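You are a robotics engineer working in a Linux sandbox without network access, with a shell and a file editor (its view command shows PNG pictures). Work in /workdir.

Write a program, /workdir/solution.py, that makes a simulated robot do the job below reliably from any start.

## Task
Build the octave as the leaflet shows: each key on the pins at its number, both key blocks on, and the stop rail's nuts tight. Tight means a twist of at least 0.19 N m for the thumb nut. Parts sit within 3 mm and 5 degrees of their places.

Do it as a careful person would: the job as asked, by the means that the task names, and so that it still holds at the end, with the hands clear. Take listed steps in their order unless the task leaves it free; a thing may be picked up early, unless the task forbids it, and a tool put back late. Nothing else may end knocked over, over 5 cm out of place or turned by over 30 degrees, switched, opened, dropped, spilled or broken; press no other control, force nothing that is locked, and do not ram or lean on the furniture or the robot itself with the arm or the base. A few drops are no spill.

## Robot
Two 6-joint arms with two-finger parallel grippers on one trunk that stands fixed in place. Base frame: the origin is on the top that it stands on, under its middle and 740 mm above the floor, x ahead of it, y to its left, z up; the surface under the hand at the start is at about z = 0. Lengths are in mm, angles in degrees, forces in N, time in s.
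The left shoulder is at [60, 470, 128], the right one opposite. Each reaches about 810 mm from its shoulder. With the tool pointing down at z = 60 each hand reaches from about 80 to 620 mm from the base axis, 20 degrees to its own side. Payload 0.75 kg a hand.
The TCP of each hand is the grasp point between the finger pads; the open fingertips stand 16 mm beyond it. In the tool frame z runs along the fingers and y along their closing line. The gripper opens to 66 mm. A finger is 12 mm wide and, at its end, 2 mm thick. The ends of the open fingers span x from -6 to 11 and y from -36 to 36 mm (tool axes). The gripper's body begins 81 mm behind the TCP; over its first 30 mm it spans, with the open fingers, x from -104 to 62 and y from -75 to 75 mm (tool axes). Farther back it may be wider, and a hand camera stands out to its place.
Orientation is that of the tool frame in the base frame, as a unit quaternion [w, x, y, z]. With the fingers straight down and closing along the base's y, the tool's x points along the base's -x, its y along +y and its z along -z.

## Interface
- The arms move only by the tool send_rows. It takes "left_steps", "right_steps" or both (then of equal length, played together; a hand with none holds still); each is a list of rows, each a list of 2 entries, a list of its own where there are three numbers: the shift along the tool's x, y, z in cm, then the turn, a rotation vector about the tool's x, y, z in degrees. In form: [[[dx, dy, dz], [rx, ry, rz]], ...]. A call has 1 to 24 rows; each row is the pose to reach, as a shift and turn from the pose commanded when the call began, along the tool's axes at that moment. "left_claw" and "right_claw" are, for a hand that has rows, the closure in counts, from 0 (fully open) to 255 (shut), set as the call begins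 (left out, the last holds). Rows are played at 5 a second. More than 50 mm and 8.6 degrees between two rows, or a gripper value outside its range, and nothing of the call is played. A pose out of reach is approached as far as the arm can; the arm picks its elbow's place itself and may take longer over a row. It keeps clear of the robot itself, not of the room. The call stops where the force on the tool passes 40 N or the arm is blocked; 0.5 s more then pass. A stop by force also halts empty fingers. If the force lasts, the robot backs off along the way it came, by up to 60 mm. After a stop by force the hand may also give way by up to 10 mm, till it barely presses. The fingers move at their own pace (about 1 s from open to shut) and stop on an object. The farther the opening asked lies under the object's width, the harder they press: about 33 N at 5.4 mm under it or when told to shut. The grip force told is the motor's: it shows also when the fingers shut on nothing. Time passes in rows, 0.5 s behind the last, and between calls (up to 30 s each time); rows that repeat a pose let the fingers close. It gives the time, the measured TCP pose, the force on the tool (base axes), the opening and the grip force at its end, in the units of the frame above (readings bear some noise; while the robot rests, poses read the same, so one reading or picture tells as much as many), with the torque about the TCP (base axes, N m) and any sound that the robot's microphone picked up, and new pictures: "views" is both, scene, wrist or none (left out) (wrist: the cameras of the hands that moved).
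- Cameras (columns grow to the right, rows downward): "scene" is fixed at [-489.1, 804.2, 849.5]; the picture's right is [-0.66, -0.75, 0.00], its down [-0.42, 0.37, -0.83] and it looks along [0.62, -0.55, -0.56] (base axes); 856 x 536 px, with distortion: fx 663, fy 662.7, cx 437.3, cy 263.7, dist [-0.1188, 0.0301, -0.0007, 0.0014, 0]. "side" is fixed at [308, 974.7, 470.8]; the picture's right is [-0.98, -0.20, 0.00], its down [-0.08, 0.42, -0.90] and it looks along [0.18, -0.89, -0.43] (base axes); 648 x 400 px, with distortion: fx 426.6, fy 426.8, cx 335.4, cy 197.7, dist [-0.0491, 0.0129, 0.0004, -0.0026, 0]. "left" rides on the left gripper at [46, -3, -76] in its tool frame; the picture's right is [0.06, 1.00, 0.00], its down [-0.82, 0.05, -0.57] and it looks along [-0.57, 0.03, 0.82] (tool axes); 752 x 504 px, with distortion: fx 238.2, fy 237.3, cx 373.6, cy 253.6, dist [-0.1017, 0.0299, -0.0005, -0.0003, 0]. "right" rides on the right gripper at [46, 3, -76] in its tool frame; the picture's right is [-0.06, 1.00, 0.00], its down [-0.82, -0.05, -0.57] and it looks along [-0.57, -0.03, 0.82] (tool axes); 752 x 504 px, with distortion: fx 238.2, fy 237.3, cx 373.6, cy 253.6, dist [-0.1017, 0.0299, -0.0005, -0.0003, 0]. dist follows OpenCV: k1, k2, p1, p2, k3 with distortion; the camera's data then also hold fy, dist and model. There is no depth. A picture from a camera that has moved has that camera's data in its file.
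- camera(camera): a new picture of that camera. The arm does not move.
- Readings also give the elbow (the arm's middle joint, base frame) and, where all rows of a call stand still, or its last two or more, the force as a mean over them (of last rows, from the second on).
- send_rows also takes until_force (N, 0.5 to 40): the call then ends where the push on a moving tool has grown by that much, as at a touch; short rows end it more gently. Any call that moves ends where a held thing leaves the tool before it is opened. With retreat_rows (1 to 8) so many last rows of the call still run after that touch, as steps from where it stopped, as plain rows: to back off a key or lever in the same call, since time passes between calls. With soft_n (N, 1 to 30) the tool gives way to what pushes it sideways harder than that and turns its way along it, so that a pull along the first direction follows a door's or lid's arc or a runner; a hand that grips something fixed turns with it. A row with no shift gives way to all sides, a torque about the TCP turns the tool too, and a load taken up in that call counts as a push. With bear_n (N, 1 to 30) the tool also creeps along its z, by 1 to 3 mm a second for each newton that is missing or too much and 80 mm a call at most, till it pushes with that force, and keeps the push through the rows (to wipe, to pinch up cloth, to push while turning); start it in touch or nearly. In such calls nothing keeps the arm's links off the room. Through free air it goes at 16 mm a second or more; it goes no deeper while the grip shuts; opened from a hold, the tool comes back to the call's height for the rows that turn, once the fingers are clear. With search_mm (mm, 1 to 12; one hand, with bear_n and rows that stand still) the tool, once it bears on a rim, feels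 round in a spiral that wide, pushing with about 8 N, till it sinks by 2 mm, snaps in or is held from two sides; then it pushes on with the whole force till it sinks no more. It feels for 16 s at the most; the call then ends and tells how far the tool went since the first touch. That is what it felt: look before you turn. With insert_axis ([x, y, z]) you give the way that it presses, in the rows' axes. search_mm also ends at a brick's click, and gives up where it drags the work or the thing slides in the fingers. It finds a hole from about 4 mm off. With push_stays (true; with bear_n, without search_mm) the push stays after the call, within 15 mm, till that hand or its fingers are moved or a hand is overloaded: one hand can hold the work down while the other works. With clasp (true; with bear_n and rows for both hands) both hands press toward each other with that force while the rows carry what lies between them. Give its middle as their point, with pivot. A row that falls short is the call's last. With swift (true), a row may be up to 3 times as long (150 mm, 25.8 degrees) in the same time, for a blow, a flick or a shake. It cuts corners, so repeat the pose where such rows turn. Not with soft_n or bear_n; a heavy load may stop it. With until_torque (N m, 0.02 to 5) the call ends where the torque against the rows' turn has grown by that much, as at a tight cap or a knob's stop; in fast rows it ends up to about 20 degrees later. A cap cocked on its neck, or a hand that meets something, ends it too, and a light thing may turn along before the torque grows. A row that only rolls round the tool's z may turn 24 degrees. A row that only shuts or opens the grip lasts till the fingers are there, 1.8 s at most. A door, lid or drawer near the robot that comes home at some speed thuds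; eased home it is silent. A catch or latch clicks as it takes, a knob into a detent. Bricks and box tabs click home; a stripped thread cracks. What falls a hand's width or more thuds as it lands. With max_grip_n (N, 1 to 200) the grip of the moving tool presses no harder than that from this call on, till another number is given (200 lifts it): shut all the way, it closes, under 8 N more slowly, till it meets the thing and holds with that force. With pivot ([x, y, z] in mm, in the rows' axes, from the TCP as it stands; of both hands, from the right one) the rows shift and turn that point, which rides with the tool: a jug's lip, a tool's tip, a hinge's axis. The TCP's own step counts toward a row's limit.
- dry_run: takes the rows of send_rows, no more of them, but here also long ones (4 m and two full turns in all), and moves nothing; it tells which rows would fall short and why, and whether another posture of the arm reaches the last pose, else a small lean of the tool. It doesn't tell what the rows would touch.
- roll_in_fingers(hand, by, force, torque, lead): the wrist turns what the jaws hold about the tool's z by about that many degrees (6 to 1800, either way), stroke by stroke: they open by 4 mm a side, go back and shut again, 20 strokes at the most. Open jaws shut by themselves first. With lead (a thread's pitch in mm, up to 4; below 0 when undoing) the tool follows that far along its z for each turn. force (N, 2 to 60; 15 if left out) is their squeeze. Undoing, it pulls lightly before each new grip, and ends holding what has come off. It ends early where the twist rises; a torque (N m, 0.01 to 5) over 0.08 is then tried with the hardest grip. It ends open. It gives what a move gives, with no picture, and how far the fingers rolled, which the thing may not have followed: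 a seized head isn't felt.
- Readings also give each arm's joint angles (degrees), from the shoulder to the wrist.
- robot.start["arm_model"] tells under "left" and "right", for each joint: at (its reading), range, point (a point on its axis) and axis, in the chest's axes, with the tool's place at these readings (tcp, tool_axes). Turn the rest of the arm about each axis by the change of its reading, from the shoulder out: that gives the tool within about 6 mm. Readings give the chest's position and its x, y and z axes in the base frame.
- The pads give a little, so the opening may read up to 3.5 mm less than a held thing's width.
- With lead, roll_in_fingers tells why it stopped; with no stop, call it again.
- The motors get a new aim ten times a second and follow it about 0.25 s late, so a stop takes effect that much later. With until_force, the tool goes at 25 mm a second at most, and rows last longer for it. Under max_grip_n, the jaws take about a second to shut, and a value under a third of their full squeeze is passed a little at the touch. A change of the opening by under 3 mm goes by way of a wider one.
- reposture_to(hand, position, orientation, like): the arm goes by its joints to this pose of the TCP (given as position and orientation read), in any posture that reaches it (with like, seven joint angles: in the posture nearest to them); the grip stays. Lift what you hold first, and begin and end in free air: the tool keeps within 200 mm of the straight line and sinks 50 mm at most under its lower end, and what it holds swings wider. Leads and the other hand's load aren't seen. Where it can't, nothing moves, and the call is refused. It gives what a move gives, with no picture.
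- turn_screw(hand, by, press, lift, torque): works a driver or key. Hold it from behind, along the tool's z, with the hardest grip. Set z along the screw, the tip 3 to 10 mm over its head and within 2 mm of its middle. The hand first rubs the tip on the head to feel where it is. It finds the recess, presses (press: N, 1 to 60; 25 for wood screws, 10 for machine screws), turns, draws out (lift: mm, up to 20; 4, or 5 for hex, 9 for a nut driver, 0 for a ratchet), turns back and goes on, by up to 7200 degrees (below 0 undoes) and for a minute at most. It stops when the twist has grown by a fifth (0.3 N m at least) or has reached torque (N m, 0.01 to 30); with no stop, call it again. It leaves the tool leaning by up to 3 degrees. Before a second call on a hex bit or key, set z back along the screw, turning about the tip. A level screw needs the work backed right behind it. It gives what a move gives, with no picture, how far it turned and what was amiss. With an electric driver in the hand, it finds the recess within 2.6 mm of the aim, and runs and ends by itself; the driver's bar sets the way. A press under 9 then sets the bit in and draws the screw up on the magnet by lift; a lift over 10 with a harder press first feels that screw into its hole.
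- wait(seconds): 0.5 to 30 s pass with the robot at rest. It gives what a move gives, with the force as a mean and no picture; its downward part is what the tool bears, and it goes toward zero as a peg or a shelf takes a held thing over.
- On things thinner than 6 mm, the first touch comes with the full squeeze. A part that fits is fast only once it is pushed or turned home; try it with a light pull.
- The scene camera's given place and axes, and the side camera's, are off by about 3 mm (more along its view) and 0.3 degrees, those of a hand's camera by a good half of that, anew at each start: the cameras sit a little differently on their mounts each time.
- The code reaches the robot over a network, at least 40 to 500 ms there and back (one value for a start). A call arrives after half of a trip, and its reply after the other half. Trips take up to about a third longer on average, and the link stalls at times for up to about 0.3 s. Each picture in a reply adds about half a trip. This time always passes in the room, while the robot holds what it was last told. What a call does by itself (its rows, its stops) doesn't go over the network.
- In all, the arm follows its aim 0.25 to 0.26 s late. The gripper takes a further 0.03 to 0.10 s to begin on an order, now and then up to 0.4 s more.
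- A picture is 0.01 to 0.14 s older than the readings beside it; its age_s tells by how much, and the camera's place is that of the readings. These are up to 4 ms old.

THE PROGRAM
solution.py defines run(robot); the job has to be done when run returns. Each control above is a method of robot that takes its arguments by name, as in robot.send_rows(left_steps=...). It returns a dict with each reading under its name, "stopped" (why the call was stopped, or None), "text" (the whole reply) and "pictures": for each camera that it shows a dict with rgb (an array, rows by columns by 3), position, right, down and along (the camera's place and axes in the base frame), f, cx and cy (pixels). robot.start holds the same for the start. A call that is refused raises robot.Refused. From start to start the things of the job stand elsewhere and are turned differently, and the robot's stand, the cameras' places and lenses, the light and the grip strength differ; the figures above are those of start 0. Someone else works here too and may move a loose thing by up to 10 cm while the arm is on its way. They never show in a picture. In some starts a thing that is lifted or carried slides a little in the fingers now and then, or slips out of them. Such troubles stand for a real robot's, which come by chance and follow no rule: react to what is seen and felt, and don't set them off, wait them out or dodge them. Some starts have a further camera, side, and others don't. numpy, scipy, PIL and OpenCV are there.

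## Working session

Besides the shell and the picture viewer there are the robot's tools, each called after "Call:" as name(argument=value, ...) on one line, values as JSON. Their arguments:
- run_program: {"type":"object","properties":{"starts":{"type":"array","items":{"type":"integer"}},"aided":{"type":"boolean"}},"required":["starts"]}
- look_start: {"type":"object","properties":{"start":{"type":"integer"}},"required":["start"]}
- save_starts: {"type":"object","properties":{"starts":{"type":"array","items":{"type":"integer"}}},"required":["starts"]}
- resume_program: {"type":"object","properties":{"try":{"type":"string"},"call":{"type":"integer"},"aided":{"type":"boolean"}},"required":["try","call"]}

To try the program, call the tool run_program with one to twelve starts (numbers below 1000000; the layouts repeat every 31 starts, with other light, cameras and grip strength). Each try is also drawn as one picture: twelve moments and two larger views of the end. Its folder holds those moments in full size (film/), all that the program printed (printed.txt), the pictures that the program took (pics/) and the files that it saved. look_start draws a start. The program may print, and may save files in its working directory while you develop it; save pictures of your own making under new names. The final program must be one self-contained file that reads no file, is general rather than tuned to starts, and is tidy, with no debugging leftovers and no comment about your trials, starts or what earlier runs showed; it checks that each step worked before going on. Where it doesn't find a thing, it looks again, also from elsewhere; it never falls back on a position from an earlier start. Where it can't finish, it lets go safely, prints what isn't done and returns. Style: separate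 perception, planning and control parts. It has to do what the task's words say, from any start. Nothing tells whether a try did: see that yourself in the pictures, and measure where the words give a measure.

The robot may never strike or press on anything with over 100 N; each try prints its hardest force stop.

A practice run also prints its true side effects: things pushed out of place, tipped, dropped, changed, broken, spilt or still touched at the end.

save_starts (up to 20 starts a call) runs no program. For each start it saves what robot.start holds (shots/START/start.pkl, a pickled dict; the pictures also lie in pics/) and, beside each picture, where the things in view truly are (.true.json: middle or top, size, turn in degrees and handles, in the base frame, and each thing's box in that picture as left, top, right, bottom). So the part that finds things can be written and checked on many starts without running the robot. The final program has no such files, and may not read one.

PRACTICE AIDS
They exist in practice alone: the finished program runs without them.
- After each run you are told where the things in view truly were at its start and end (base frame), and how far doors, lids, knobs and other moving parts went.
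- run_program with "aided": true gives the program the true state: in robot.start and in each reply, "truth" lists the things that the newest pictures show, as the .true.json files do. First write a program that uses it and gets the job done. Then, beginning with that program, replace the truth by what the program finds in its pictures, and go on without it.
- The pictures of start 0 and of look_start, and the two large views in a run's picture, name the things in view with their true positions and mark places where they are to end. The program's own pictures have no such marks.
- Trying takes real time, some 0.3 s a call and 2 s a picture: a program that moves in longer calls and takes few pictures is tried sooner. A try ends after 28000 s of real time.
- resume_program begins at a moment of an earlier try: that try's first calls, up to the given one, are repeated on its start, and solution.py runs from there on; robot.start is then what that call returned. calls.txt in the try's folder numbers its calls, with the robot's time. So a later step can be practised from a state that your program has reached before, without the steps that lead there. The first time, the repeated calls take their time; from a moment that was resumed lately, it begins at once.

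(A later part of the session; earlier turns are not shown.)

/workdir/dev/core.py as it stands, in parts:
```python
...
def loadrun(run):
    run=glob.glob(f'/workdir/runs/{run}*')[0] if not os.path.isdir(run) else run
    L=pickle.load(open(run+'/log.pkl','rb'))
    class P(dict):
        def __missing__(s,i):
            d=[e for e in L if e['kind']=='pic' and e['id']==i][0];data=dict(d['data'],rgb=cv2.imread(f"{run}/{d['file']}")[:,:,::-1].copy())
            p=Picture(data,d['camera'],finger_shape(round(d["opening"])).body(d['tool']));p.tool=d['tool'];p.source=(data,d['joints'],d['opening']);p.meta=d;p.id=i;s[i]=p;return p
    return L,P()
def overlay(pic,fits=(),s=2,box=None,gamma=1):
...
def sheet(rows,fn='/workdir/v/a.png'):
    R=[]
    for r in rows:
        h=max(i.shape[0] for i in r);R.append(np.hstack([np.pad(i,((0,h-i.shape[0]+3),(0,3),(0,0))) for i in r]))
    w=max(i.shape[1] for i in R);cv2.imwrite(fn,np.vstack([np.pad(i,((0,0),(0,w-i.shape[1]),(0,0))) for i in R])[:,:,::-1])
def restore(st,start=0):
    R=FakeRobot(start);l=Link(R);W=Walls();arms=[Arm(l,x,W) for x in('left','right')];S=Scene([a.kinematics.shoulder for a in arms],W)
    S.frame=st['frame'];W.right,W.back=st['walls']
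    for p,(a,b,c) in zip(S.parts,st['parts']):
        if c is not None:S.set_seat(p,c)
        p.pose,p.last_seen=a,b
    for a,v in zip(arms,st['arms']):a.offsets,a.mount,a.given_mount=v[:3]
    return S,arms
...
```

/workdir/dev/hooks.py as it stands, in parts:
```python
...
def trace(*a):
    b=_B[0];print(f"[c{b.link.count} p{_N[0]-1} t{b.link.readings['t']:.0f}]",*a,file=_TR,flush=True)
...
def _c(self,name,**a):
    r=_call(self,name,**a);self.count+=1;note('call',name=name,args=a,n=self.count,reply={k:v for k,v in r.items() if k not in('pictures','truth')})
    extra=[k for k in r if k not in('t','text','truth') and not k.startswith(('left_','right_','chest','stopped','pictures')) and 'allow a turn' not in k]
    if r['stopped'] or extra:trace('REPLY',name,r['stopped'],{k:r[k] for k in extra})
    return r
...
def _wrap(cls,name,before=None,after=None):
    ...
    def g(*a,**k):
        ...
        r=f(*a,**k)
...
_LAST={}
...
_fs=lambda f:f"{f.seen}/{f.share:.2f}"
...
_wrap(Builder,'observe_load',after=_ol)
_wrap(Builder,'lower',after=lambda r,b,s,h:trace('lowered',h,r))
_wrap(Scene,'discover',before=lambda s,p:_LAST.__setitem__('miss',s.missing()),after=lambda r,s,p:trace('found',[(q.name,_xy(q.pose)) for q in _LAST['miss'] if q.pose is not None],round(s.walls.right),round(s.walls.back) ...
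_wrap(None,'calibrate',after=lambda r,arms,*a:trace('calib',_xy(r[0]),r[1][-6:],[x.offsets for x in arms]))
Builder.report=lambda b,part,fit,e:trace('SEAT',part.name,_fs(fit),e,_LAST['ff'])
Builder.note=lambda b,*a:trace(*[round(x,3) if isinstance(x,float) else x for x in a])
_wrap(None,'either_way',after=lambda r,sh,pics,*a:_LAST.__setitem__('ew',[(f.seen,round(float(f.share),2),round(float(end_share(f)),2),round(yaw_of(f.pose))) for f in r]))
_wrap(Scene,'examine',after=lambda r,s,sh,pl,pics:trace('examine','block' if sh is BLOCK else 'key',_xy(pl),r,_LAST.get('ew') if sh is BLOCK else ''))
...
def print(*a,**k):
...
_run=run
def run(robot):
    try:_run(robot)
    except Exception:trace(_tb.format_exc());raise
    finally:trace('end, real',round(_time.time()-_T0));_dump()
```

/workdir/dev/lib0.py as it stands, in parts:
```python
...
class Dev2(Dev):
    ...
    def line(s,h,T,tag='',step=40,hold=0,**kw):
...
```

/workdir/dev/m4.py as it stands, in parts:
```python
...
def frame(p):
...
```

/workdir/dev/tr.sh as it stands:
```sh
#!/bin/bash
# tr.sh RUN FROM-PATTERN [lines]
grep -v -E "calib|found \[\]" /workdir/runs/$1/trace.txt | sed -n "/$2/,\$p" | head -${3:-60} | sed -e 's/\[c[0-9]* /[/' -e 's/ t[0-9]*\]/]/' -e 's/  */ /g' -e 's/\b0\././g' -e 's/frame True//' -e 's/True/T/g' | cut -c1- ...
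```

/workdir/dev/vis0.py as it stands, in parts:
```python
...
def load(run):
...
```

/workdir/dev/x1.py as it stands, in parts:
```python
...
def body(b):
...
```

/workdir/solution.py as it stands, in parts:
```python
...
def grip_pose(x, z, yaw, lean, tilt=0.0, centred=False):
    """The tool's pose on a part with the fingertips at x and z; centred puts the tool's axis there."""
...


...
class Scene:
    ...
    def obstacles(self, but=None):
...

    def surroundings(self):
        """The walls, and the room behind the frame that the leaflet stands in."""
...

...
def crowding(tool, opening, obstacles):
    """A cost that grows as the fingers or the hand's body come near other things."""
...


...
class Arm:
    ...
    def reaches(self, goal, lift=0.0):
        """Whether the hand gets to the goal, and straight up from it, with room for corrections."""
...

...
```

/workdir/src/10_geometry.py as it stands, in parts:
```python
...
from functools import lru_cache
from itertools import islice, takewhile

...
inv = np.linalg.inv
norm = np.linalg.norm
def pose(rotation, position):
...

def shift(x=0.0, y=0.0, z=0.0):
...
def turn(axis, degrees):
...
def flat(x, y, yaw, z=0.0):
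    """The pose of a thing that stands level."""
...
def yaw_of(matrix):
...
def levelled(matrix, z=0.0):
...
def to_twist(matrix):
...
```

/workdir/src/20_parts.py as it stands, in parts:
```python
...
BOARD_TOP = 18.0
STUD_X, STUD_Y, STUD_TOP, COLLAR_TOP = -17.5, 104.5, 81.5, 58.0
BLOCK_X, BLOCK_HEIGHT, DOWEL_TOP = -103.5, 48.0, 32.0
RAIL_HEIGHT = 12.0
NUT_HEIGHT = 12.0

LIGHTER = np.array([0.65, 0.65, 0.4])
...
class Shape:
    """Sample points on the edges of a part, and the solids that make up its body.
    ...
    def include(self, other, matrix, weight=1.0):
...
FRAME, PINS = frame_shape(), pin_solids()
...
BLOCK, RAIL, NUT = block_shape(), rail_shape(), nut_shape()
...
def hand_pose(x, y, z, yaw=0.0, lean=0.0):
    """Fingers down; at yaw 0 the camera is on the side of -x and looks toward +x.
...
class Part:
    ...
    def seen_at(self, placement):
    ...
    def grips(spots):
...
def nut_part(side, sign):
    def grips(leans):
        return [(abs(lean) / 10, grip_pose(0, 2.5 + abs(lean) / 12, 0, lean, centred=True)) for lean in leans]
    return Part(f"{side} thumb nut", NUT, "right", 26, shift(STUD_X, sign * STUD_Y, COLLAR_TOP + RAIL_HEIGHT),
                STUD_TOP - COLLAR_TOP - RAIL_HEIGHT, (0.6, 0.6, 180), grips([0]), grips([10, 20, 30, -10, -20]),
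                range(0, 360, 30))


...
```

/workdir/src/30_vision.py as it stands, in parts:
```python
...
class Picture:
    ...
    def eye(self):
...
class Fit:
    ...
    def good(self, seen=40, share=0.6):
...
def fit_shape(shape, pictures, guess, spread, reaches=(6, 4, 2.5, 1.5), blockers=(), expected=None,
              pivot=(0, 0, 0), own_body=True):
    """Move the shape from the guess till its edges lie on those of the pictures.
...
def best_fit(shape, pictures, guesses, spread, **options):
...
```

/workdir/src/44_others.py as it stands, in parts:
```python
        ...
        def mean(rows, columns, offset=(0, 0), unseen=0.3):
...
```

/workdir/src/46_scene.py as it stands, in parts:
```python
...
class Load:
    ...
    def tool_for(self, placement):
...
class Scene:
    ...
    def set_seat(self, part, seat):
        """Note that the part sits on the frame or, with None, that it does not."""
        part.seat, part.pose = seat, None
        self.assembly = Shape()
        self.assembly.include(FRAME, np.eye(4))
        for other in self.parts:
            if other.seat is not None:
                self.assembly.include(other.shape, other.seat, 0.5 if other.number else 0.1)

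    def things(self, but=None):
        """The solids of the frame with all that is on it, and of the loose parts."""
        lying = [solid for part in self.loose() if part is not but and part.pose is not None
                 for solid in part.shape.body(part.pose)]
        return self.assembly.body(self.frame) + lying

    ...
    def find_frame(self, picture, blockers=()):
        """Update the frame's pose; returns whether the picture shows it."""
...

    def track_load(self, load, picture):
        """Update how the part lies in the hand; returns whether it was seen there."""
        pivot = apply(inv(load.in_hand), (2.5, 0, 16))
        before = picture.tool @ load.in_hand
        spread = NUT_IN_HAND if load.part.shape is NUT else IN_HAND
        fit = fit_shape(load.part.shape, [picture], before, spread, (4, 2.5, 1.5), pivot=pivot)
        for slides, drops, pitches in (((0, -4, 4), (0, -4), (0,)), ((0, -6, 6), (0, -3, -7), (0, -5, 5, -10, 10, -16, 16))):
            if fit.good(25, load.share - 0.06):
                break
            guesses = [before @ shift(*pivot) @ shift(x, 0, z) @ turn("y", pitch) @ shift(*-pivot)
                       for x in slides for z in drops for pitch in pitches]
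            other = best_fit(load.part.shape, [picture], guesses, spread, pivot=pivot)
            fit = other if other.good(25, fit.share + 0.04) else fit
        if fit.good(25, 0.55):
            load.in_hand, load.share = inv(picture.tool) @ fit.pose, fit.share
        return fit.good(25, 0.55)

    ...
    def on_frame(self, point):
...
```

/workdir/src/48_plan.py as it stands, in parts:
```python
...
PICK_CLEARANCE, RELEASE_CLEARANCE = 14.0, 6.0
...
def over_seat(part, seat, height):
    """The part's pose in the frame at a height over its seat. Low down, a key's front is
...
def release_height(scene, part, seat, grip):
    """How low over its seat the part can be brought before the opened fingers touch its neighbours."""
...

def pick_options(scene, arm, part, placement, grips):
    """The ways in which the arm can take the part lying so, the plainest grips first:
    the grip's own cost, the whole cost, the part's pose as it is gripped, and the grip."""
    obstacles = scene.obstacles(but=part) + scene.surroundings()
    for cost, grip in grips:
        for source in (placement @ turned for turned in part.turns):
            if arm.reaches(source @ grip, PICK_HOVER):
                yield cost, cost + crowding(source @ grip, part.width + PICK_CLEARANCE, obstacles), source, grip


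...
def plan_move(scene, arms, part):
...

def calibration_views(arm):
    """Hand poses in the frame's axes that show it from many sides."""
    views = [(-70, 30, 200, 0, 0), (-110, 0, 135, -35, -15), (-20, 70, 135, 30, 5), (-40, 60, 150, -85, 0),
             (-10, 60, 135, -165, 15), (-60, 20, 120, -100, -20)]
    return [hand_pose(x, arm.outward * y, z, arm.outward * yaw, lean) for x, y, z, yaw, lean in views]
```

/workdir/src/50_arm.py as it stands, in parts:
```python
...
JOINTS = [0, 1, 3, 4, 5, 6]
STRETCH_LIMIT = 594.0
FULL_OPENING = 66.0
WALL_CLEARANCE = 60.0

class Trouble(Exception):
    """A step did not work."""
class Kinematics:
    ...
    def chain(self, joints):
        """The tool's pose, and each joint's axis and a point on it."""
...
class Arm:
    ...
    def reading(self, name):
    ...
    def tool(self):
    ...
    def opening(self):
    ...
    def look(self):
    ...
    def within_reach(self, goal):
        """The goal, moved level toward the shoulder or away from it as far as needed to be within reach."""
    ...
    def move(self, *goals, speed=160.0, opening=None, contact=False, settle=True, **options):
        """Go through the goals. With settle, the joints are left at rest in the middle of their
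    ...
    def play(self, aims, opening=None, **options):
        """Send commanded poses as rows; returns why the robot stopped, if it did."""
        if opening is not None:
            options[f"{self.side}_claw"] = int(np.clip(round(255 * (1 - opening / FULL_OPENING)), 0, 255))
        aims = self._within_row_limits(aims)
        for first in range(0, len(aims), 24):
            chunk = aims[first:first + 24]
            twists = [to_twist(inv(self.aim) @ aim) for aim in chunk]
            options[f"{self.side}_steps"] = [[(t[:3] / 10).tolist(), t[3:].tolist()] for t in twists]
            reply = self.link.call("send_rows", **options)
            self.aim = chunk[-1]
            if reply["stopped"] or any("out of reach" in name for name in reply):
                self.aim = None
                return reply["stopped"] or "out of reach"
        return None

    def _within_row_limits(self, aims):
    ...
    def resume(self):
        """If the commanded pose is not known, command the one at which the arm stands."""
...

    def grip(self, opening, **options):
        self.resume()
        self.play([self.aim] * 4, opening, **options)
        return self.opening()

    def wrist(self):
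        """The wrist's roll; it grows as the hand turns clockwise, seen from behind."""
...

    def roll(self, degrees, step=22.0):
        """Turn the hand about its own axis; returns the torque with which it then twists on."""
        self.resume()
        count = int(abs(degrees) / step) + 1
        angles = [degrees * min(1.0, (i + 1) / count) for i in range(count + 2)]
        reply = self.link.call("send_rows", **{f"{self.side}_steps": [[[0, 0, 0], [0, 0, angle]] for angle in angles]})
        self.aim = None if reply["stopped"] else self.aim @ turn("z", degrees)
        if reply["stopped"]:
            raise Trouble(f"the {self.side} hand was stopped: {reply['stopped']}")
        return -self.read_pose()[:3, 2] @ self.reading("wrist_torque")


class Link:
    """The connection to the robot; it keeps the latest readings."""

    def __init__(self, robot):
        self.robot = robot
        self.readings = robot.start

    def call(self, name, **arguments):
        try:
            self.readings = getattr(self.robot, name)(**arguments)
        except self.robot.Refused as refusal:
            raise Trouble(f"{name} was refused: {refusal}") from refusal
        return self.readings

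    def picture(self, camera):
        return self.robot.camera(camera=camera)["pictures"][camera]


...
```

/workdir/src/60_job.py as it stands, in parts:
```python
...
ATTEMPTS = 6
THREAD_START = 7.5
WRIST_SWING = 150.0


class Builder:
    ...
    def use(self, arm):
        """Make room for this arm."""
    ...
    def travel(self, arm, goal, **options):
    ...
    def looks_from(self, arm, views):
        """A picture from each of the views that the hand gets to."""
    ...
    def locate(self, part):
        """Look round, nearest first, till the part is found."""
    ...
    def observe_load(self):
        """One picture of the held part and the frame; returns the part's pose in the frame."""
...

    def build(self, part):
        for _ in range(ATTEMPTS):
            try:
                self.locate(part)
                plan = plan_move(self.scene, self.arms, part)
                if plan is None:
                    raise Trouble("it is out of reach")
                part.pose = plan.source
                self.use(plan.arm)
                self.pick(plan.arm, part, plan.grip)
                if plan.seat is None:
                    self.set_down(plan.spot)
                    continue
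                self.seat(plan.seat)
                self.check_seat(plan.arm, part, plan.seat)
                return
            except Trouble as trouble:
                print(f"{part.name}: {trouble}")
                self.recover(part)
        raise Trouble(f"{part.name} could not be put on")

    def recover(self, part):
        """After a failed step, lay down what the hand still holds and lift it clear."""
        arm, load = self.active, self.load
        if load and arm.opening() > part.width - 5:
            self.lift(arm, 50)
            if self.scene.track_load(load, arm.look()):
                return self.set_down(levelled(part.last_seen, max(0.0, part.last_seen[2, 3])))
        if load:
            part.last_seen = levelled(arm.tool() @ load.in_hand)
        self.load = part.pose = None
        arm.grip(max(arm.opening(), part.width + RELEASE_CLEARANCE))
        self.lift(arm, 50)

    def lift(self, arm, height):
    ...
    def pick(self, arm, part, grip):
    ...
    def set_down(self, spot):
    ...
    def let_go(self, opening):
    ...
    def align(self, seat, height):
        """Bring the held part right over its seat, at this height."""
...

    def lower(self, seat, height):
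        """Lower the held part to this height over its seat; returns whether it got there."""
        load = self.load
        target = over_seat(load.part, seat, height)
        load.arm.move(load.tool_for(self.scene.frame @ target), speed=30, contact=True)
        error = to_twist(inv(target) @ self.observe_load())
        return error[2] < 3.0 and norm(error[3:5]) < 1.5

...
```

View /workdir/start0/pics/000_scene.png

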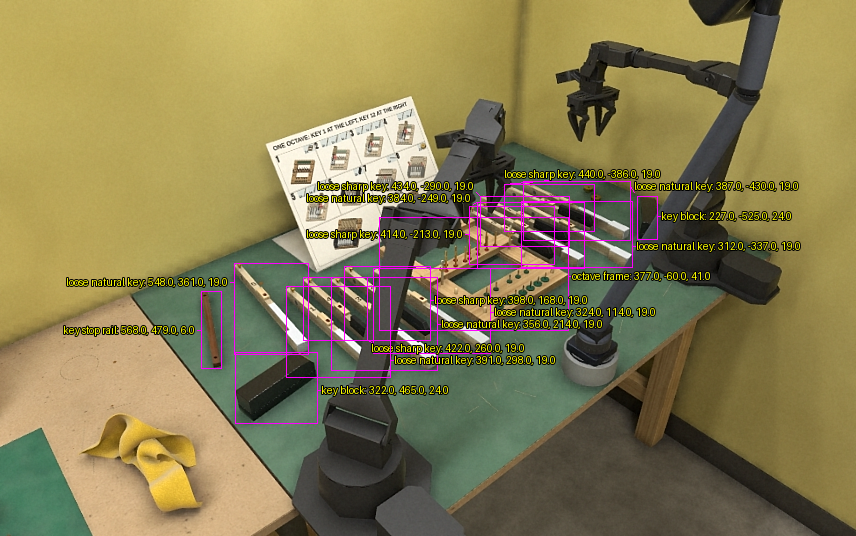

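```bash
cd /workdir; cat > dev/f1.py <<'E'
exec(open('/workdir/dev/core.py').read())
import sys
rows=[]
for run in sorted(glob.glob('/workdir/runs/'+sys.argv[1]+'*')):
    L=pickle.load(open(run+'/log.pkl','rb'));prev={};last={}
    for i,e in enumerate(L):
        if e['kind']=='call':
            side='left' if 'left_steps' in e['args'] or e['args'].get('hand')=='left' else 'right'
            n=len(e['args'].get(side+'_steps',[]))
            prev[side]=last.get(side);last[side]=np.array(e['reply'][side+'_joint angles'])[JOINTS];cur=side;nn=n
        if e['kind']=='lag' and prev[cur] is not None:
            want=last[cur]-prev[cur]+e['s']
            rows.append((int(run.split('start')[1]),cur=='left',nn,want,e['s'],e['d'],e['g'],e['lead']))
want=np.array([r[3] for r in rows]);s=np.array([r[4] for r in rows]);d=np.array([r[5] for r in rows]);g=np.array([r[6] for r in rows]);nn=np.array([r[2] for r in rows])
print(len(rows))
for j in range(6):
    out=[]
    for lo,hi in((0,.1),(.1,.25),(.25,.5),(.5,1),(1,3),(3,999)):
        m=(abs(want[:,j])>=lo)&(abs(want[:,j])<hi)&((nn<9)|(lo>=3))
        x=s[m,j]*np.sign(want[m,j]);out.append(f"{m.sum():4d} {x.mean():+.2f}±{x.std():.2f}")
    print(j,' | '.join(out))
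ims=[]
for j in range(6):
    im=np.full((300,300,3),255,np.uint8);cv2.line(im,(150,0),(150,300),(200,200,200));cv2.line(im,(0,150),(300,150),(200,200,200))
    for w,x,n in zip(want[:,j],s[:,j],nn):
        if n<9 and abs(w)<1.5:cv2.circle(im,(int(150+100*w),int(150-100*(w-x))),1,(255,0,0),-1)
    ims.append(im)
sheet([ims[:3],ims[3:]])
E
python3 dev/f1.py 0[01][09]
```

```text
1279
0  238 +0.03±0.07 |  110 +0.06±0.12 |   44 +0.06±0.15 |   18 +0.13±0.23 |   25 +0.05±0.15 |  702 +0.06±0.13
1   86 +0.04±0.09 |   90 +0.10±0.14 |   83 +0.19±0.18 |   43 +0.25±0.32 |   79 +0.03±0.28 |  830 +0.31±0.37
2   78 +0.03±0.11 |   85 +0.06±0.18 |   52 +0.26±0.16 |   38 +0.18±0.34 |   86 +0.05±0.26 |  904 +0.13±0.33
3  212 +0.04±0.08 |  166 +0.06±0.11 |   60 +0.04±0.15 |   21 +0.01±0.14 |   18 +0.08±0.15 |  341 +0.06±0.12
4  104 +0.01±0.13 |   66 +0.09±0.14 |   65 +0.18±0.19 |   26 +0.06±0.25 |   46 -0.04±0.24 |  843 +0.02±0.22
5  138 +0.04±0.13 |  127 +0.09±0.15 |   60 +0.12±0.21 |   40 +0.09±0.24 |   47 +0.03±0.18 |  824 +0.10±0.18
```

View /workdir/v/a.png

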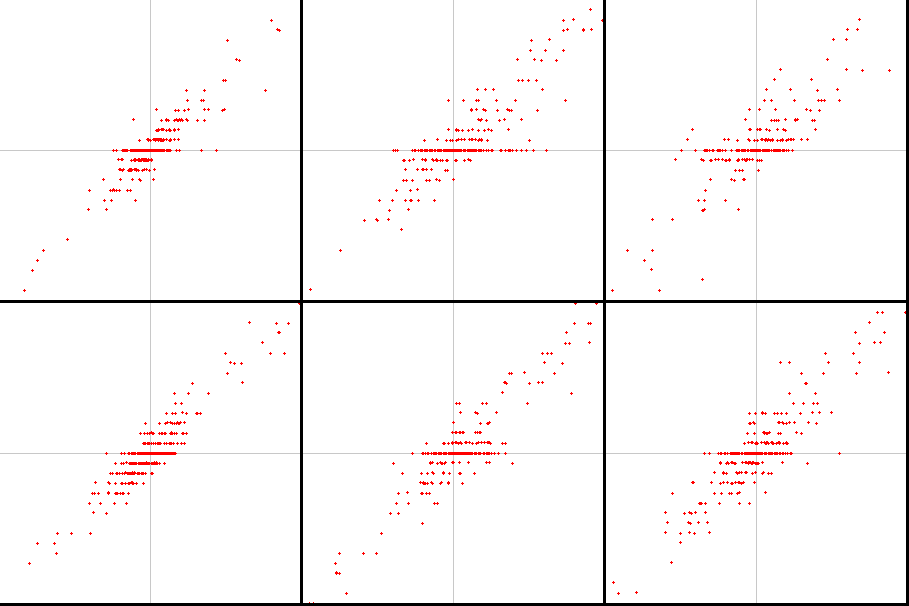

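```bash
cd /workdir; grep -H SEAT runs/009*/trace.txt runs/010*/trace.txt | sed -e 's/runs.//; s/.trace.txt:\[c[0-9]*//; s/ t[0-9]*\]//; s/  */ /g; s/frame True.*//' | cut -c1-120 | grep -v "key [0-9]" ; grep -h "SEAT key" runs/009*/trace.txt | sed -e 's/.*SEAT//; s/  */ /g; s/frame True.*//' | head -20
```

```text
010_start63 p37 SEAT left key block 190/0.88 [-0.4 0.12 -0.84 0.01 -0.4 0.1 ] 
010_start63 p50 SEAT right key block 190/0.90 [-0.73 0.12 -1.33 -0.35 0.76 0.14] 
010_start63 p59 SEAT stop rail 162/0.83 [ 0.93 -0.24 2.22 0. -0.17 -0.12] 
010_start63 p185 SEAT left thumb nut 50/1.00 [ 0.37 -0.34 1.03 -0.12 -0.18 -0. ] 
010_start67 p40 SEAT left key block 190/0.95 [-0.64 0.19 -0.19 0.12 0.58 -0.14] 
010_start67 p53 SEAT right key block 190/0.95 [-0.56 0.1 -0.37 -0.05 0.62 0.03] 
010_start67 p87 SEAT stop rail 162/0.80 [ 0.71 -0.07 3.92 0.09 -4.03 -0.27] 
010_start74 p27 SEAT left key block 190/0.91 [-0.56 -0.1 -0.58 0.08 0.21 0.23] 
010_start74 p40 SEAT stop rail 162/0.81 [-0.63 -0.5 -0.84 0.17 -1.05 -0.2 ] 
010_start78 p30 SEAT left key block 190/0.92 [-0.48 -0.05 -0.26 -0.01 0.57 0.11] 
010_start78 p43 SEAT right key block 158/0.92 [-2.09 0.66 -2.06 -0.34 1.1 0.46] 
010_start78 p52 SEAT stop rail 156/0.82 [ 1.26 0.08 3.01 -0.1 -3.74 -0.24] 
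```

```bash
cd /workdir; cat > dev/s1.py <<'E'
exec(open('/workdir/dev/core.py').read())
ims=[]
for run,i in(('010_start63',59),('010_start67',87),('010_start78',52),('010_start74',40)):
    L,P=loadrun(run);p=P[i];S,arms=restore(p.meta['state']);part=S.parts[14]
    S.find_frame(p,part.shape.body(S.frame@part.seats[0]))
    out=[]
    for h in(-2,0,2,4,6):
        for pit in(0,):
            f=fit_shape(RAIL,[p],S.frame@shift(z=h)@part.seats[0]@turn('y',pit),(1,1,.3,.3,.2,.3),(2.5,1.5),blockers=S.things());out.append((h,f.seen,round(float(f.share),2)))
    print(run,out)
    f=fit_shape(RAIL,[p],S.frame@part.seats[0],(1,1,.3,.3,.2,.3),(2.5,1.5),blockers=S.things())
    ims.append(overlay(p,[f],2,(250,120,500,400)))
sheet([ims[:2],ims[2:]])
E
python3 dev/s1.py
```

```text
010_start63 [(-2, 162, 0.77), (0, 162, 0.8), (2, 162, 0.81), (4, 162, 0.82), (6, 162, 0.83)]
010_start67 [(-2, 162, 0.8), (0, 162, 0.81), (2, 162, 0.74), (4, 162, 0.79), (6, 162, 0.75)]
010_start78 [(-2, 153, 0.75), (0, 153, 0.82), (2, 153, 0.78), (4, 153, 0.8), (6, 153, 0.79)]
010_start74 [(-2, 162, 0.77), (0, 162, 0.78), (2, 162, 0.75), (4, 162, 0.73), (6, 162, 0.63)]
```

View /workdir/v/a.png

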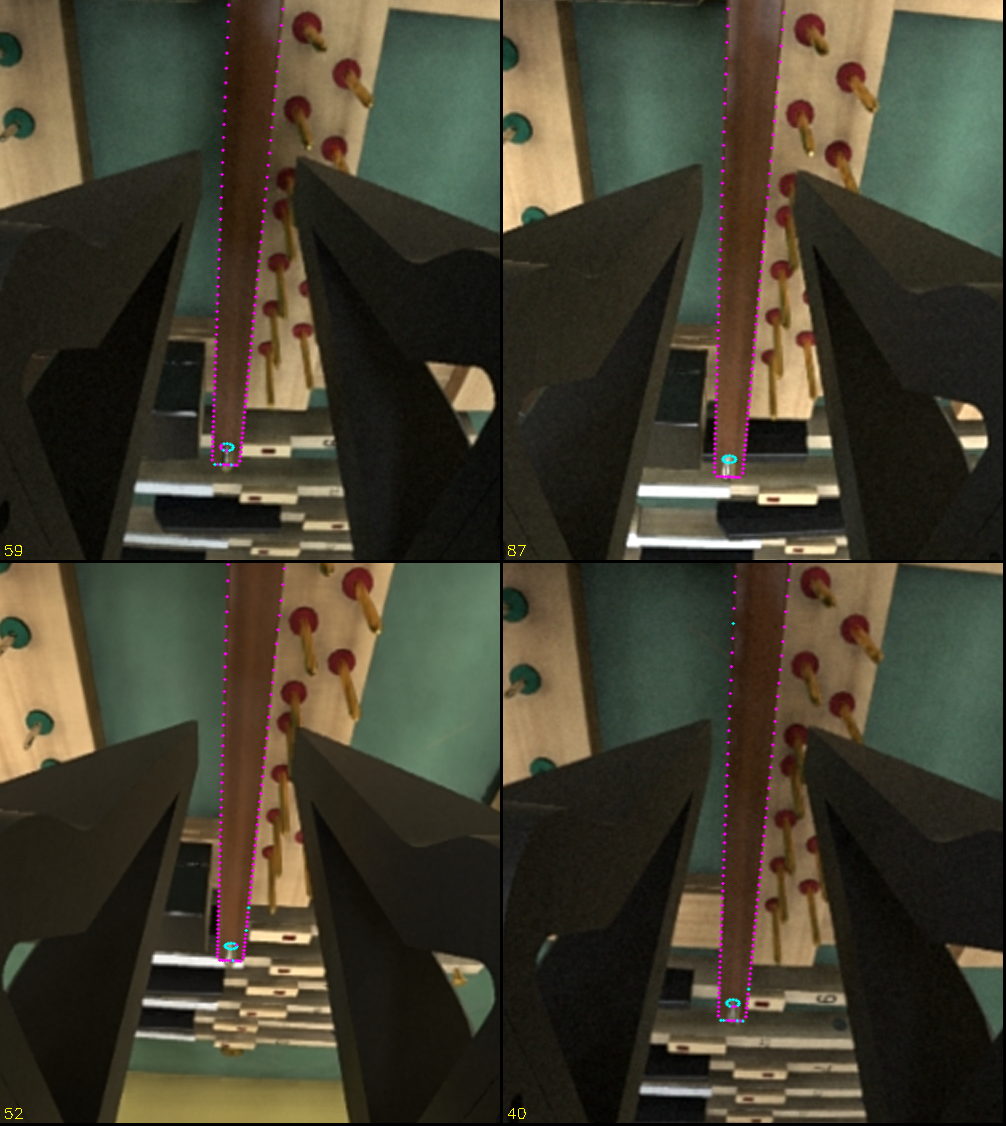

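```bash
cd /workdir; cut -c1-220 runs/013_start63/trace.txt | sed -n '1,12p;22,36p'; grep -h REPLY runs/0{09,10}*/trace.txt | sed 's/.*REPLY//' | cut -c1-200 | sort | uniq -c | sort -rn | head; dev/tr.sh 010_start74 "===== right thumb" 36 130
```

```text
[c216 p76 t517] nut [-0.48  0.19  2.16] [386.75 -30.47   0.34] 1.12
[c220 p76 t528] REPLY send_rows stopped in row 10 (right hand): the torque grew by the amount asked; the commanded pose is now the measured one {}
[c220 p76 t528] UNTIL 0.05 1.6 -88.4 -74.4 -0.04 23.9 32.8 dz 0.0 [-3.0, -2.2, 0.0]
[c223 p76 t535] REPLY send_rows stopped in row 11 (right hand): the torque grew by the amount asked; the commanded pose is now the measured one {}
[c223 p76 t535] UNTIL 0.1 1.6 -87.8 -72.7 -0.12 23.9 33.0 dz 0.0 [-2.3, -1.9, 0.1]
[c226 p76 t544] REPLY send_rows stopped in row 13 (right hand): the torque grew by the amount asked; the commanded pose is now the measured one {}
[c226 p76 t544] UNTIL 0.15 1.6 -87.8 -69.6 -0.03 23.6 33.4 dz -0.1 [-2.4, -2.0, 0.1]
[c229 p76 t553] REPLY send_rows stopped in row 15 (right hand): the torque grew by the amount asked; the commanded pose is now the measured one {}
[c229 p76 t553] UNTIL 0.2 1.6 -87.3 -67.1 -0.06 23.6 32.9 dz 0.0 [-2.8, -2.0, 0.3]
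[c232 p76 t561] REPLY send_rows stopped in row 15 (right hand): the torque grew by the amount asked; the commanded pose is now the measured one {}
[c232 p76 t561] UNTIL 0.25 1.6 -87.4 -66.4 -0.05 23.6 32.6 dz 0.0 [-3.6, -3.7, -0.6]
[c235 p76 t570] REPLY send_rows stopped in row 17 (right hand): the torque grew by the amount asked; the commanded pose is now the measured one {}
[c262 p80 t618] UNTIL 0.19 1 -84.9 -71.1 0.26 23.9 18.9 dz -0.1 [1.7, 1.8, 0.6]
[c265 p81 t620] nut [-0.43  0.39  2.82] [386.44 -31.4    0.05] 0.42
[c268 p81 t627] REPLY send_rows stopped in row 5 (right hand): the torque grew by the amount asked; the commanded pose is now the measured one {}
[c268 p81 t627] UNTIL 0.19 3 -80.6 -68.7 -0.17 23.9 19.3 dz 0.0 [-3.4, -3.1, 0.5]
[c272 p82 t630] nut [-0.28  0.19  3.02] [386.  -31.4  -0.2] 0.64
[c275 p82 t640] REPLY send_rows stopped in row 14 (right hand): the torque grew by the amount asked; the commanded pose is now the measured one {}
[c275 p82 t640] UNTIL 0.19 1 -79.6 -67.7 -0.1 23.9 16.9 dz 0.3 [-2.9, -3.1, 0.3]
[c279 p83 t643] nut [-0.22  0.14  3.18] [386.25 -31.67  -0.17] 0.42
[c282 p83 t650] REPLY send_rows stopped in row 5 (right hand): the torque grew by the amount asked; the commanded pose is now the measured one {}
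[c282 p83 t650] UNTIL 0.19 3 -78.4 -65.0 -0.08 23.9 19.4 dz 0.0 [-3.5, -2.5, -1.4]
[c285 p84 t653] nut [-0.15  0.17  3.8 ] [386.2  -31.16  -0.51] 0.71
[c288 p84 t657] back -0.17 -66.0
[c289 p84 t658] back -0.15 -67.8
[c290 p84 t660] back -0.17 -70.1
[c291 p84 t661] back -0.16 -72.1
      2  send_rows stopped in row 16 (right hand): the held thing left the tool; the commanded pose is now the measured one {}
      1  send_rows stopped in row 9 (right hand): the arm was blocked (upper arm on something outside); the commanded pose is now the measured one {'the right upper arm leant on something, up to 46 N': '', 'h
      1  send_rows stopped in row 9 (left hand): the held thing left the tool; the commanded pose is now the measured one {}
      1  send_rows stopped in row 16 (right hand): the arm was blocked (upper arm on something outside); the commanded pose is now the measured one {'the right upper arm leant on something, up to 101 N': '', 
      1  send_rows stopped in row 12 (right hand): the held thing left the tool; the commanded pose is now the measured one {}
      1  send_rows stopped in row 10 (right hand): the held thing left the tool; the commanded pose is now the measured one {}
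      1  send_rows None {'left hand out of reach, approached as far as the arm can': 'row 2 (row 2: joint 6 at its end (1 is at the shoulder); short by 1.0 mm and 14.0 degrees)'}
      1  send_rows None {'left hand out of reach, approached as far as the arm can': 'row 16 (row 16: the arm is stretched; short by 15.0 mm and 0.0 degrees)'}
[p40] ===== right thumb nut [516.6, -437.6, .0, -.0]
[p40] plan ('right', .0, 'x-2 z2.5 cam180 zdir[ . . -1.]', None)
[p41] track T 60/.96 [516.4, -436.8, -.1, -.0]
[p42] load T 60/.96 slid [ .56 -.03 -.29 -.01 .02 -. ] 24.0
[p43] load T 50/.71 slid [-1.74 .1 2.26 -.01 4.8 . ] 23.8
[p43] rel [-3.47 .08 26.64 -.04 4.74 -.2 ]  530/.78 moved [.3 .34 .13] F [-1.4, -3.1, -2.5]
[p44] load T 50/.71 slid [-.05 -.04 .13 . -.05 -. ] 23.8
[p44] rel [-.04 -.5 15.86 -.22 -.1 .03]  531/.80 moved [-.01 .11 .01] F [2.0, 3.6, -.2]
[p45] load T 50/.71 slid [ 1.41 .01 -1.73 . .18 . ] 23.8
[p45] rel [.84 .62 8.1 .01 .16 .04]  528/.81 moved [.25 .2 .02] F [-3.0, -4.7, 1.0]
[p45] lowered 6.5 T
[p45] stroke 0 .09 149.724 24.0 [-4.18 -.9 9.94 .8 -1.54 -.39] [1.9, 1.5, 3.2]
[p46] nut .957 [.07 .84 8.31] tool [-.09 -.39 26.56]
[p46] stroke 1 .034 149.433 24.0 [-2.6 -1.55 13.27 .95 -1.46 -.37] [4.2, 5.2, -.1]
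[p47] nut .857 [-.02 1.05 7.21] tool [-.03 .21 25.36]
[p47] stroke 2 .027 149.876 24.0 [-3.07 -2.05 13.54 .78 -1.62 -.34] [.0, -1.4, -.3]
[p48] nut .886 [-.69 1.08 7.06] tool [ .98 .52 24.36]
[p48] stroke 3 .043 149.524 24.0 [-2.05 -2.08 14.06 1.02 -1.55 -.52] [5.0, 7.3, 1.0]
[p49] nut .914 [-1.12 1.2 5.81] tool [-.45 .03 20.64]
[p49] stroke 4 .006 149.855 24.0 [-2.47 -2.22 12.62 .78 -1.64 -.37] [-4.7, -5.7, -1.0]
[p50] nut .914 [-1.21 1.38 5.65] tool [-.13 1.03 21.55]
[p50] stroke 5 -.006 149.785 24.0 [-2.38 -2.4 13.28 1.01 -1.54 -.32] [1.7, 1.9, .1]
[p51] nut .914 [-1.51 1.52 4.38] tool [ .36 .24 20.54]
[p51] stroke 6 .058 149.332 24.0 [-2.65 -2.4 13.15 1.1 -1.63 -.69] [-.3, -.5, .8]
[p52] nut .914 [-1.89 1.27 3.59] tool [ .36 .64 20.54]
[p52] REPLY send_rows stopped in row 16 (right hand): the held thing left the tool; the commanded pose is now the measured one {}
[p52] PRINT right thumb nut: the right hand was stopped: stopped in row 16 (right hand): the held thing left the tool; the command
[p56] examine block [83.8, -344.0, -.0, 178.5] T [(210, .88, .93, 178), (193, .66, .37, -2)]
[p81] PRINT right thumb nut: right thumb nut was not found
[p109] PRINT right thumb nut: right thumb nut was not found
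[p137] PRINT right thumb nut: right thumb nut was not found
[p137] PRINT GAVE UP right thumb nut could not be put on
[p137] end, real 1042
```

```bash
cd /workdir; python3 - <<'E'
import re
def sub(fn,a,b,n=1):
    s=open(fn).read();assert s.count(a)>=1,(fn,a);open(fn,'w').write(s.replace(a,b) if n==0 else s.replace(a,b,n))
P='src/20_parts.py'
sub(P,"STUD_X, STUD_Y, STUD_TOP, COLLAR_TOP = -17.5,","STUD_X, STUD_Y, STUD_TOP, COLLAR_TOP = -17.8,")
sub(P,"NUT_HEIGHT = 12.0\n","NUT_HEIGHT, NUT_SEAT = 12.0, 73.0\n")
sub(P,'''shift(STUD_X, sign * STUD_Y, COLLAR_TOP + RAIL_HEIGHT),
                STUD_TOP - COLLAR_TOP - RAIL_HEIGHT, (0.6, 0.6, 180), grips([0]), grips([10, 20, 30, -10, -20]),
                range(0, 360, 30))''','''shift(STUD_X, sign * STUD_Y, NUT_SEAT), STUD_TOP - NUT_SEAT,
                (0.6, 0.6, 180), grips([0]), grips([10, 20, 30, -10, -20]), range(0, 360, 30))''')
A='src/50_arm.py'
sub(A,'''    def grip(self, opening, **options):
        self.resume()
        self.play([self.aim] * 4, opening, **options)
''','''    def grip(self, opening, force=FULL_GRIP):
        self.resume()
        self.play([self.aim] * 4, opening, max_grip_n=force)
''')
sub(A,"FULL_OPENING = 66.0\n","FULL_OPENING, FULL_GRIP = 66.0, 200.0\n")
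s=open(A).read();i=s.index("    def roll(self");j=s.index("class Link")
s=s[:i]+'''    def roll(self, degrees, step=22.0, **options):
        """Turn the hand about its own axis; returns whether that ended at the torque given as until_torque."""
        self.resume()
        count = int(abs(degrees) / step) + 1
        rows = [[[0, 0, 0], [0, 0, degrees * min(1.0, (i + 1) / count)]] for i in range(count + 2)]
        stopped = self.link.call("send_rows", **{f"{self.side}_steps": rows}, **options)["stopped"]
        self.aim = None if stopped else self.aim @ turn("z", degrees)
        if stopped and "torque" not in stopped:
            raise Trouble(f"the {self.side} hand was stopped: {stopped}")
        return bool(stopped)


'''+s[j:]
open(A,'w').write(s)
sub(A,'''            if reply["stopped"] or any("out of reach" in name for name in reply):
                self.aim = None
                return reply["stopped"] or "out of reach"
        return None
''','''            if reply["stopped"] or any("out of reach" in name for name in reply):
                self.aim = None
                return reply["stopped"] or "out of reach"
        return None
''')
J='src/60_job.py'
s=open(J).read()
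i=s.index("    def build(self, part):");j=s.index("    def recover(self")
s=s[:i]+'''    def build(self, part):
        for _ in range(ATTEMPTS):
            try:
                if part.seat is None:
                    self.bring(part)
                if part.seat is not None:
                    if part.shape is NUT:
                        self.tighten(part)
                    return self.check_seat(part)
            except Trouble as trouble:
                print(f"{part.name}: {trouble}")
                self.recover(part)
        raise Trouble(f"{part.name} could not be put on")

    def bring(self, part):
        """Put the part on its seat or, if no hand can do that in one go, where it is better to be had."""
        self.locate(part)
        plan = plan_move(self.scene, self.arms, part)
        if plan is None:
            raise Trouble("it is out of reach")
        part.pose = plan.source
        self.use(plan.arm)
        self.pick(plan.arm, part, plan.grip)
        if plan.seat is None:
            self.set_down(plan.spot)
        else:
            self.seat(plan.seat)

'''+s[j:]
i=s.index("    def lower(self");j=s.index("def run(robot)")
s=s[:i]+'''    def lower(self, seat, height, wobbles=()):
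        """Lower the held part to this height over its seat; returns whether it got there.
        With wobbles it is moved about on the way, to find its pins."""
        load = self.load
        target = over_seat(load.part, seat, height)
        way = [load.tool_for(self.scene.frame @ target @ wobble) for wobble in (*wobbles, np.eye(4))]
        load.arm.move(*way, speed=15 if wobbles else 30, contact=True)
        error = to_twist(inv(target) @ self.observe_load())
        return error[2] < 3.0 and norm(error[3:5]) < 1.5

    def seat(self, seat):
        load, scene = self.load, self.scene
        arm, part = load.arm, load.part
        clear = max(part.entry + 12, STUD_TOP + 6 - seat[2, 3])
        self.travel(arm, arm.within_reach(load.tool_for(scene.frame @ shift(z=clear) @ seat)))
        self.observe_load()
        if part.shape is BLOCK:
            self.align(seat, 44)
        for _ in range(4):
            self.align(seat, part.entry + 3.5)
            heights = stages(scene, part, seat, inv(load.in_hand))
            if all(self.lower(seat, height) or self.lower(seat, height, wobbles(part)) for height in heights):
                if part.shape is NUT:
                    arm.roll(min(STROKE, STROKE / 2 - arm.wrist()), 11, until_torque=SNUG)
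                self.let_go(part.width + RELEASE_CLEARANCE)
                return scene.set_seat(part, seat)
        raise Trouble("it does not go onto its pins")

    def tighten(self, nut):
        """Run the nut down with a light grip till it is snug, and turn it tight with the hardest one."""
        for _ in range(RUN_DOWN_STROKES):
            if self.stroke(nut, STROKE, 11, SNUG, LIGHT_GRIP):
                if any(self.stroke(nut, 110 * torque + 3, 3, torque, FULL_GRIP) for torque in TIGHT):
                    return self.active.grip(nut.width + 10)
        raise Trouble("it does not get tight")

    def stroke(self, nut, degrees, step, torque, force):
        """Take the nut anew and turn it on; returns whether the twist reached that torque."""
        arm, scene = self.active, self.scene
        arm.grip(nut.width + 10)
        arm.roll(-STROKE / 2 - arm.wrist())
        placement = scene.find_seated(nut, [arm.look()])
        if placement is None:
            scene.set_seat(nut, None)
            raise Trouble("it is not on its stud")
        fingertips = max(placement[2, 3], NUT_SEAT) + 2.0
        arm.move(hand_pose(*placement[:2, 3], fingertips + 16, yaw_of(arm.tool()) + 180), speed=30)
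        if abs(arm.grip(0, force) - nut.width) > 4.5:
            raise Trouble("the fingers did not close on it")
        return arm.roll(degrees, step, until_torque=torque)

    def check_seat(self, part):
        """Look at the part from where the hand let go and, unless that shows it in place, from the front too."""
        arm, scene = self.active, self.scene
        self.lift(arm, 50)
        pictures, placement = [], None
        for picture in chain([arm.look()], self.looks_from(arm, inspection_views(scene, arm, part))):
            pictures.append(picture)
            placement = scene.find_seated(part, pictures)
            if scene.in_place(part, placement) and (part.shape is not RAIL or len(pictures) > 1):
                return
        scene.set_seat(part, None)
        if placement is not None:
            part.seen_at(placement)
        raise Trouble("it does not sit right")


'''+s[j:]
s=s.replace('''THREAD_START = 7.5
WRIST_SWING = 150.0
''','''STROKE, RUN_DOWN_STROKES = 240.0, 18
SNUG, TIGHT = 0.1, (0.3, 0.3, 0.25, 0.22, 0.2)
LIGHT_GRIP = 18.0
''')
s=s.replace('''        if load:
            part.last_seen = levelled(arm.tool() @ load.in_hand)
        self.load = part.pose = None
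''','''        if load:
            part.last_seen = levelled(arm.tool() @ load.in_hand)
        if part.pose is not None and not self.scene.on_frame(part.pose[:3, 3]):
            part.pose = None
        self.load = None
''')
open(J,'w').write(s)
sub('src/10_geometry.py',"import islice, takewhile","import chain, islice, takewhile")
S='src/46_scene.py'
sub(S,'''    def track_load(self, load, picture):''','''    def find_seated(self, part, pictures):
        """The pose of a part that was let go on its seat, or None if the pictures do not show it there."""
        self.find_frame(pictures[-1])
        others = self.assembled(but=part).body(self.frame)
        guesses = [self.frame @ shift(z=height) @ part.seat for height in (0, 3, 6, 10)]
        spread = (0.6, 0.6, 4, 0.1, 0.1, 0.1) if part.shape is NUT else (1, 1, 4, 1, 2, 1)
        fit = best_fit(part.shape, pictures, guesses, spread, blockers=others)
        return fit.pose if fit.good(25, 0.55) else None

    def in_place(self, part, placement):
        if placement is None:
            return False
        error = to_twist(inv(self.frame @ part.seat) @ placement)
        return norm(error[:3]) < 3.0 and norm(error[3:]) < 1.5

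    def track_load(self, load, picture):''')
sub(S,'''        part.seat, part.pose = seat, None
        self.assembly = Shape()
        self.assembly.include(FRAME, np.eye(4))
        for other in self.parts:
            if other.seat is not None:
                self.assembly.include(other.shape, other.seat, 0.5 if other.number else 0.1)
''','''        part.seat, part.pose = seat, None
        self.assembly = self.assembled()

    def assembled(self, but=None):
        """The frame with the parts that are on it, as one shape."""
        shape = Shape()
        shape.include(FRAME, np.eye(4))
        for part in self.parts:
            if part.seat is not None and part is not but:
                shape.include(part.shape, part.seat, 0.5 if part.number else 0.1)
        return shape
''')
sub(S,'''                       for x in slides for z in drops for pitch in pitches]''','''                       for x in slides for z in drops for pitch in (pitches[:1] if load.part.shape is NUT else pitches)]''')
PL='src/48_plan.py'
sub(PL,'''def pick_options(''','''def stages(scene, part, seat, grip):
    """The heights over its seat at which the part is checked while it is lowered; at the last it is let go."""
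    if part.shape is NUT:
        return [THREAD_START - 1.5]
    lowest = release_height(scene, part, seat, grip)
    return [part.entry - 8, lowest] if lowest < part.entry - 10 else [lowest]


def wobbles(part):
    """Small moves in all directions, growing to three times the part's play."""
    play = np.minimum(part.play, (1.0, 1.0, 0.4))
    return [flat(*(play * (1.2 + 0.1 * i) * (np.cos(2.4 * i), np.sin(2.4 * i), np.sin(1.1 * i)))) for i in range(18)]


def pick_options(''')
sub(PL,'''def calibration_views(arm):''','''def inspection_views(scene, arm, part):
    """Hand poses that show a part on the frame from the front and from the arm's side."""
    middle = scene.frame @ shift(-60, np.clip(part.seat[1, 3], -60, 60))
    return [middle @ hand_pose(-40, 0, 150, 0, -15), middle @ hand_pose(0, arm.outward * 70, 160, arm.outward * -60, -10)]


def calibration_views(arm):''')
sub(P,"NUT_HEIGHT, NUT_SEAT = 12.0, 73.0\n","NUT_HEIGHT, NUT_SEAT, THREAD_START = 12.0, 73.0, 5.0\n")
H='dev/hooks.py'
s=open(H).read()
i=s.index("Builder.report=");j=s.index("_wrap(None,'either_way'")
s=s[:i]+'''_wrap(Scene,'find_seated',after=lambda r,s,part,pics:trace('SEAT',part.name,len(pics),_fs(_LAST['best']),to_twist(inv(s.frame@part.seat)@_LAST['best'].pose),_LAST['ff']))
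_wrap(Builder,'stroke',after=lambda r,b,n,d,st,tq,f:trace('stroke',tq,r,round(b.active.wrist()),b.active.opening(),b.active.reading('gripper_force'),b.active.reading('wrist_torque')[2]))
'''+s[j:]
s=s.replace("lambda r,b,s,h:trace('lowered',h,r)","lambda r,b,s,h,w=():trace('lowered',h,r,'wobbled' if w else '')")
s=s.replace("if r['stopped'] or extra:","if (r['stopped'] and 'torque grew' not in r['stopped']) or extra:")
open(H,'w').write(s)
E
./build.sh dev/hooks.py dev/skip.py; python3 dev/names.py; cat dev/p1.py
```

```text
undefined set()
unused []
unknown attrs set()
from core import *
import json,time
def scene_from_truth(s):
    R=FakeRobot(s);l=Link(R);W=Walls();arms=[Arm(l,x,W) for x in('left','right')];S=Scene([a.kinematics.shoulder for a in arms],W)
    T={}
    for f in glob.glob(f'/workdir/shots/{s}/pics/*.true.json'):
        for t in json.load(open(f))['things']:T[(t['name'],*t['centre'])]=t
    T=list(T.values());f=[t for t in T if 'frame' in t['name']][0];S.frame=flat(*f['centre'][:2],f['yaw']+90)
    rng=np.random.default_rng(s);pool={(k,sd):list(rng.permutation([n for n in kind if (n<=6)==sd])) for k,kind in(('natural',NATURALS),('sharp',SHARPS)) for sd in(True,False)}
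    for t in T:
        c=t['centre'];left=c[1]>S.frame[1,3]
        if 'loose' in t['name']:
            k=t['name'].split()[1];n=pool[k,bool(left)].pop();S.parts[n-1].seen_at(flat(*c[:2],t['yaw']+90)@shift(11 if k=='natural' else -14.7))
        elif 'block' in t['name']:S.parts[12 if left else 13].seen_at(flat(*c[:2],t['yaw']+90))
        elif 'rail' in t['name']:S.parts[14].seen_at(flat(*c[:2],t['yaw']))
    near=S.frame[1,3]>-15;W.right=-590 if near else -645;W.back=745 if s==12 else 795
    S.parts[15].seen_at(flat(430,-500+40*near,0));S.parts[16].seen_at(flat(640,-480+40*near,0))
    return S,arms
if __name__=='__main__':
  import sys
  for s in map(int,sys.argv[1:]):
    S,arms=scene_from_truth(s);out=[];t0=time.time()
    for p in S.parts:
        if p.pose is None:out.append('?');continue
        for k in range(2):
            t1=time.time();pl=plan_move(S,arms,p)
            if pl is None:out.append(p.name+' NONE');break
            g=pl.grip;tip=apply(g,(2.5,0,16));d=f"{p.name[-8:]}:{pl.arm.side[0]} c{pl.cost:.1f} x{tip[0]:.0f} y{yaw_of(g):.0f} l{np.degrees(np.arcsin(g[0,2])):.0f}"+(f" t{np.degrees(np.arcsin(g[1,2])):.0f}" if p.shape is RAIL else '')
            d+=f" h{release_height(S,p,pl.seat,g):.0f}" if pl.seat is not None else f" ->{pl.spot[:3,3].round()}"
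            if time.time()-t1>2:d+=f' ({time.time()-t1:.0f}s)'
            if pl.cost>6 or pl.seat is None or len(sys.argv)<4:out.append(d)
            if pl.seat is None:p.seen_at(pl.spot)
            else:S.set_seat(p,pl.seat);break
    print(s,f'{time.time()-t0:.0f}s',' | '.join(out),flush=True)
```

```bash
cd /workdir; grep -c "def stroke" solution.py; cat > dev/p2.py <<'E'
exec(open('/workdir/dev/core.py').read())
L,P=loadrun('010_start74')
st=[e for e in L if e['kind']=='checkpoint' and e['part']=='right key block'][0]['state']
S,arms=restore(st);print(st['walls'],S.frame[:3,3]);part=S.parts[13];print(part.pose[:3,3],yaw_of(part.pose))
arm=arms[1]
for W in(S.walls.right,-590,-600):
  S.walls.right=W;out=[]
  for yaw in(0,180):
    for x in(-50,-28,0,28,50):
        ok=[(l,round(float(crowding(part.pose@grip_pose(x,37,yaw,l),54,S.obstacles(but=part)+S.surroundings())),1)) for l in range(-40,41,10) if arm.reaches(part.pose@grip_pose(x,37,yaw,l),30)]
        if ok:out.append((yaw,x,ok))
  print(W,out)
  print(plan_move(S,arms,part))
E
python3 dev/p2.py
```

```text
1
(-590.0, np.float64(742.0)) [348.76  10.82   0.17]
[  82.61 -341.58   -0.58] 177.89936358191414
-590.0 [(0, -50, [(-40, 1.3), (-30, 3.0)]), (0, -28, [(-40, 2.2), (-30, 4.4)]), (0, 0, [(-40, 4.4)]), (0, 28, [(-40, 4.4), (40, 2.6)]), (0, 50, [(40, 0.0)]), (180, -50, [(30, 0.0), (40, 3.4)]), (180, -28, [(30, 0.0), (40, 3.4)]), (180, 0, [(40, 3.4)]), (180, 28, [(-40, 4.1), (40, 4.4)]), (180, 50, [(-40, 3.7)])]
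None
-590 [(0, -50, [(-40, 1.3), (-30, 3.0)]), (0, -28, [(-40, 2.2), (-30, 4.4)]), (0, 0, [(-40, 4.4)]), (0, 28, [(-40, 4.4), (40, 2.6)]), (0, 50, [(40, 0.0)]), (180, -50, [(30, 0.0), (40, 3.4)]), (180, -28, [(30, 0.0), (40, 3.4)]), (180, 0, [(40, 3.4)]), (180, 28, [(-40, 4.1), (40, 4.4)]), (180, 50, [(-40, 3.7)])]
None
-600 [(0, -50, [(-40, 1.3), (-30, 3.0)]), (0, -28, [(-40, 2.2), (-30, 4.4)]), (0, 0, [(-40, 4.4), (40, 4.0)]), (0, 28, [(-40, 4.4), (40, 2.6)]), (0, 50, [(30, 1.9), (40, 0.0)]), (180, -50, [(30, 0.0), (40, 3.4)]), (180, -28, [(30, 0.0), (40, 3.4)]), (180, 0, [(-40, 4.4), (40, 3.4)]), (180, 28, [(-40, 4.1), (40, 4.4)]), (180, 50, [(-40, 3.7), (40, 10.7)])]
<__main__.Plan object at 0x7ff6bac27d90>
```

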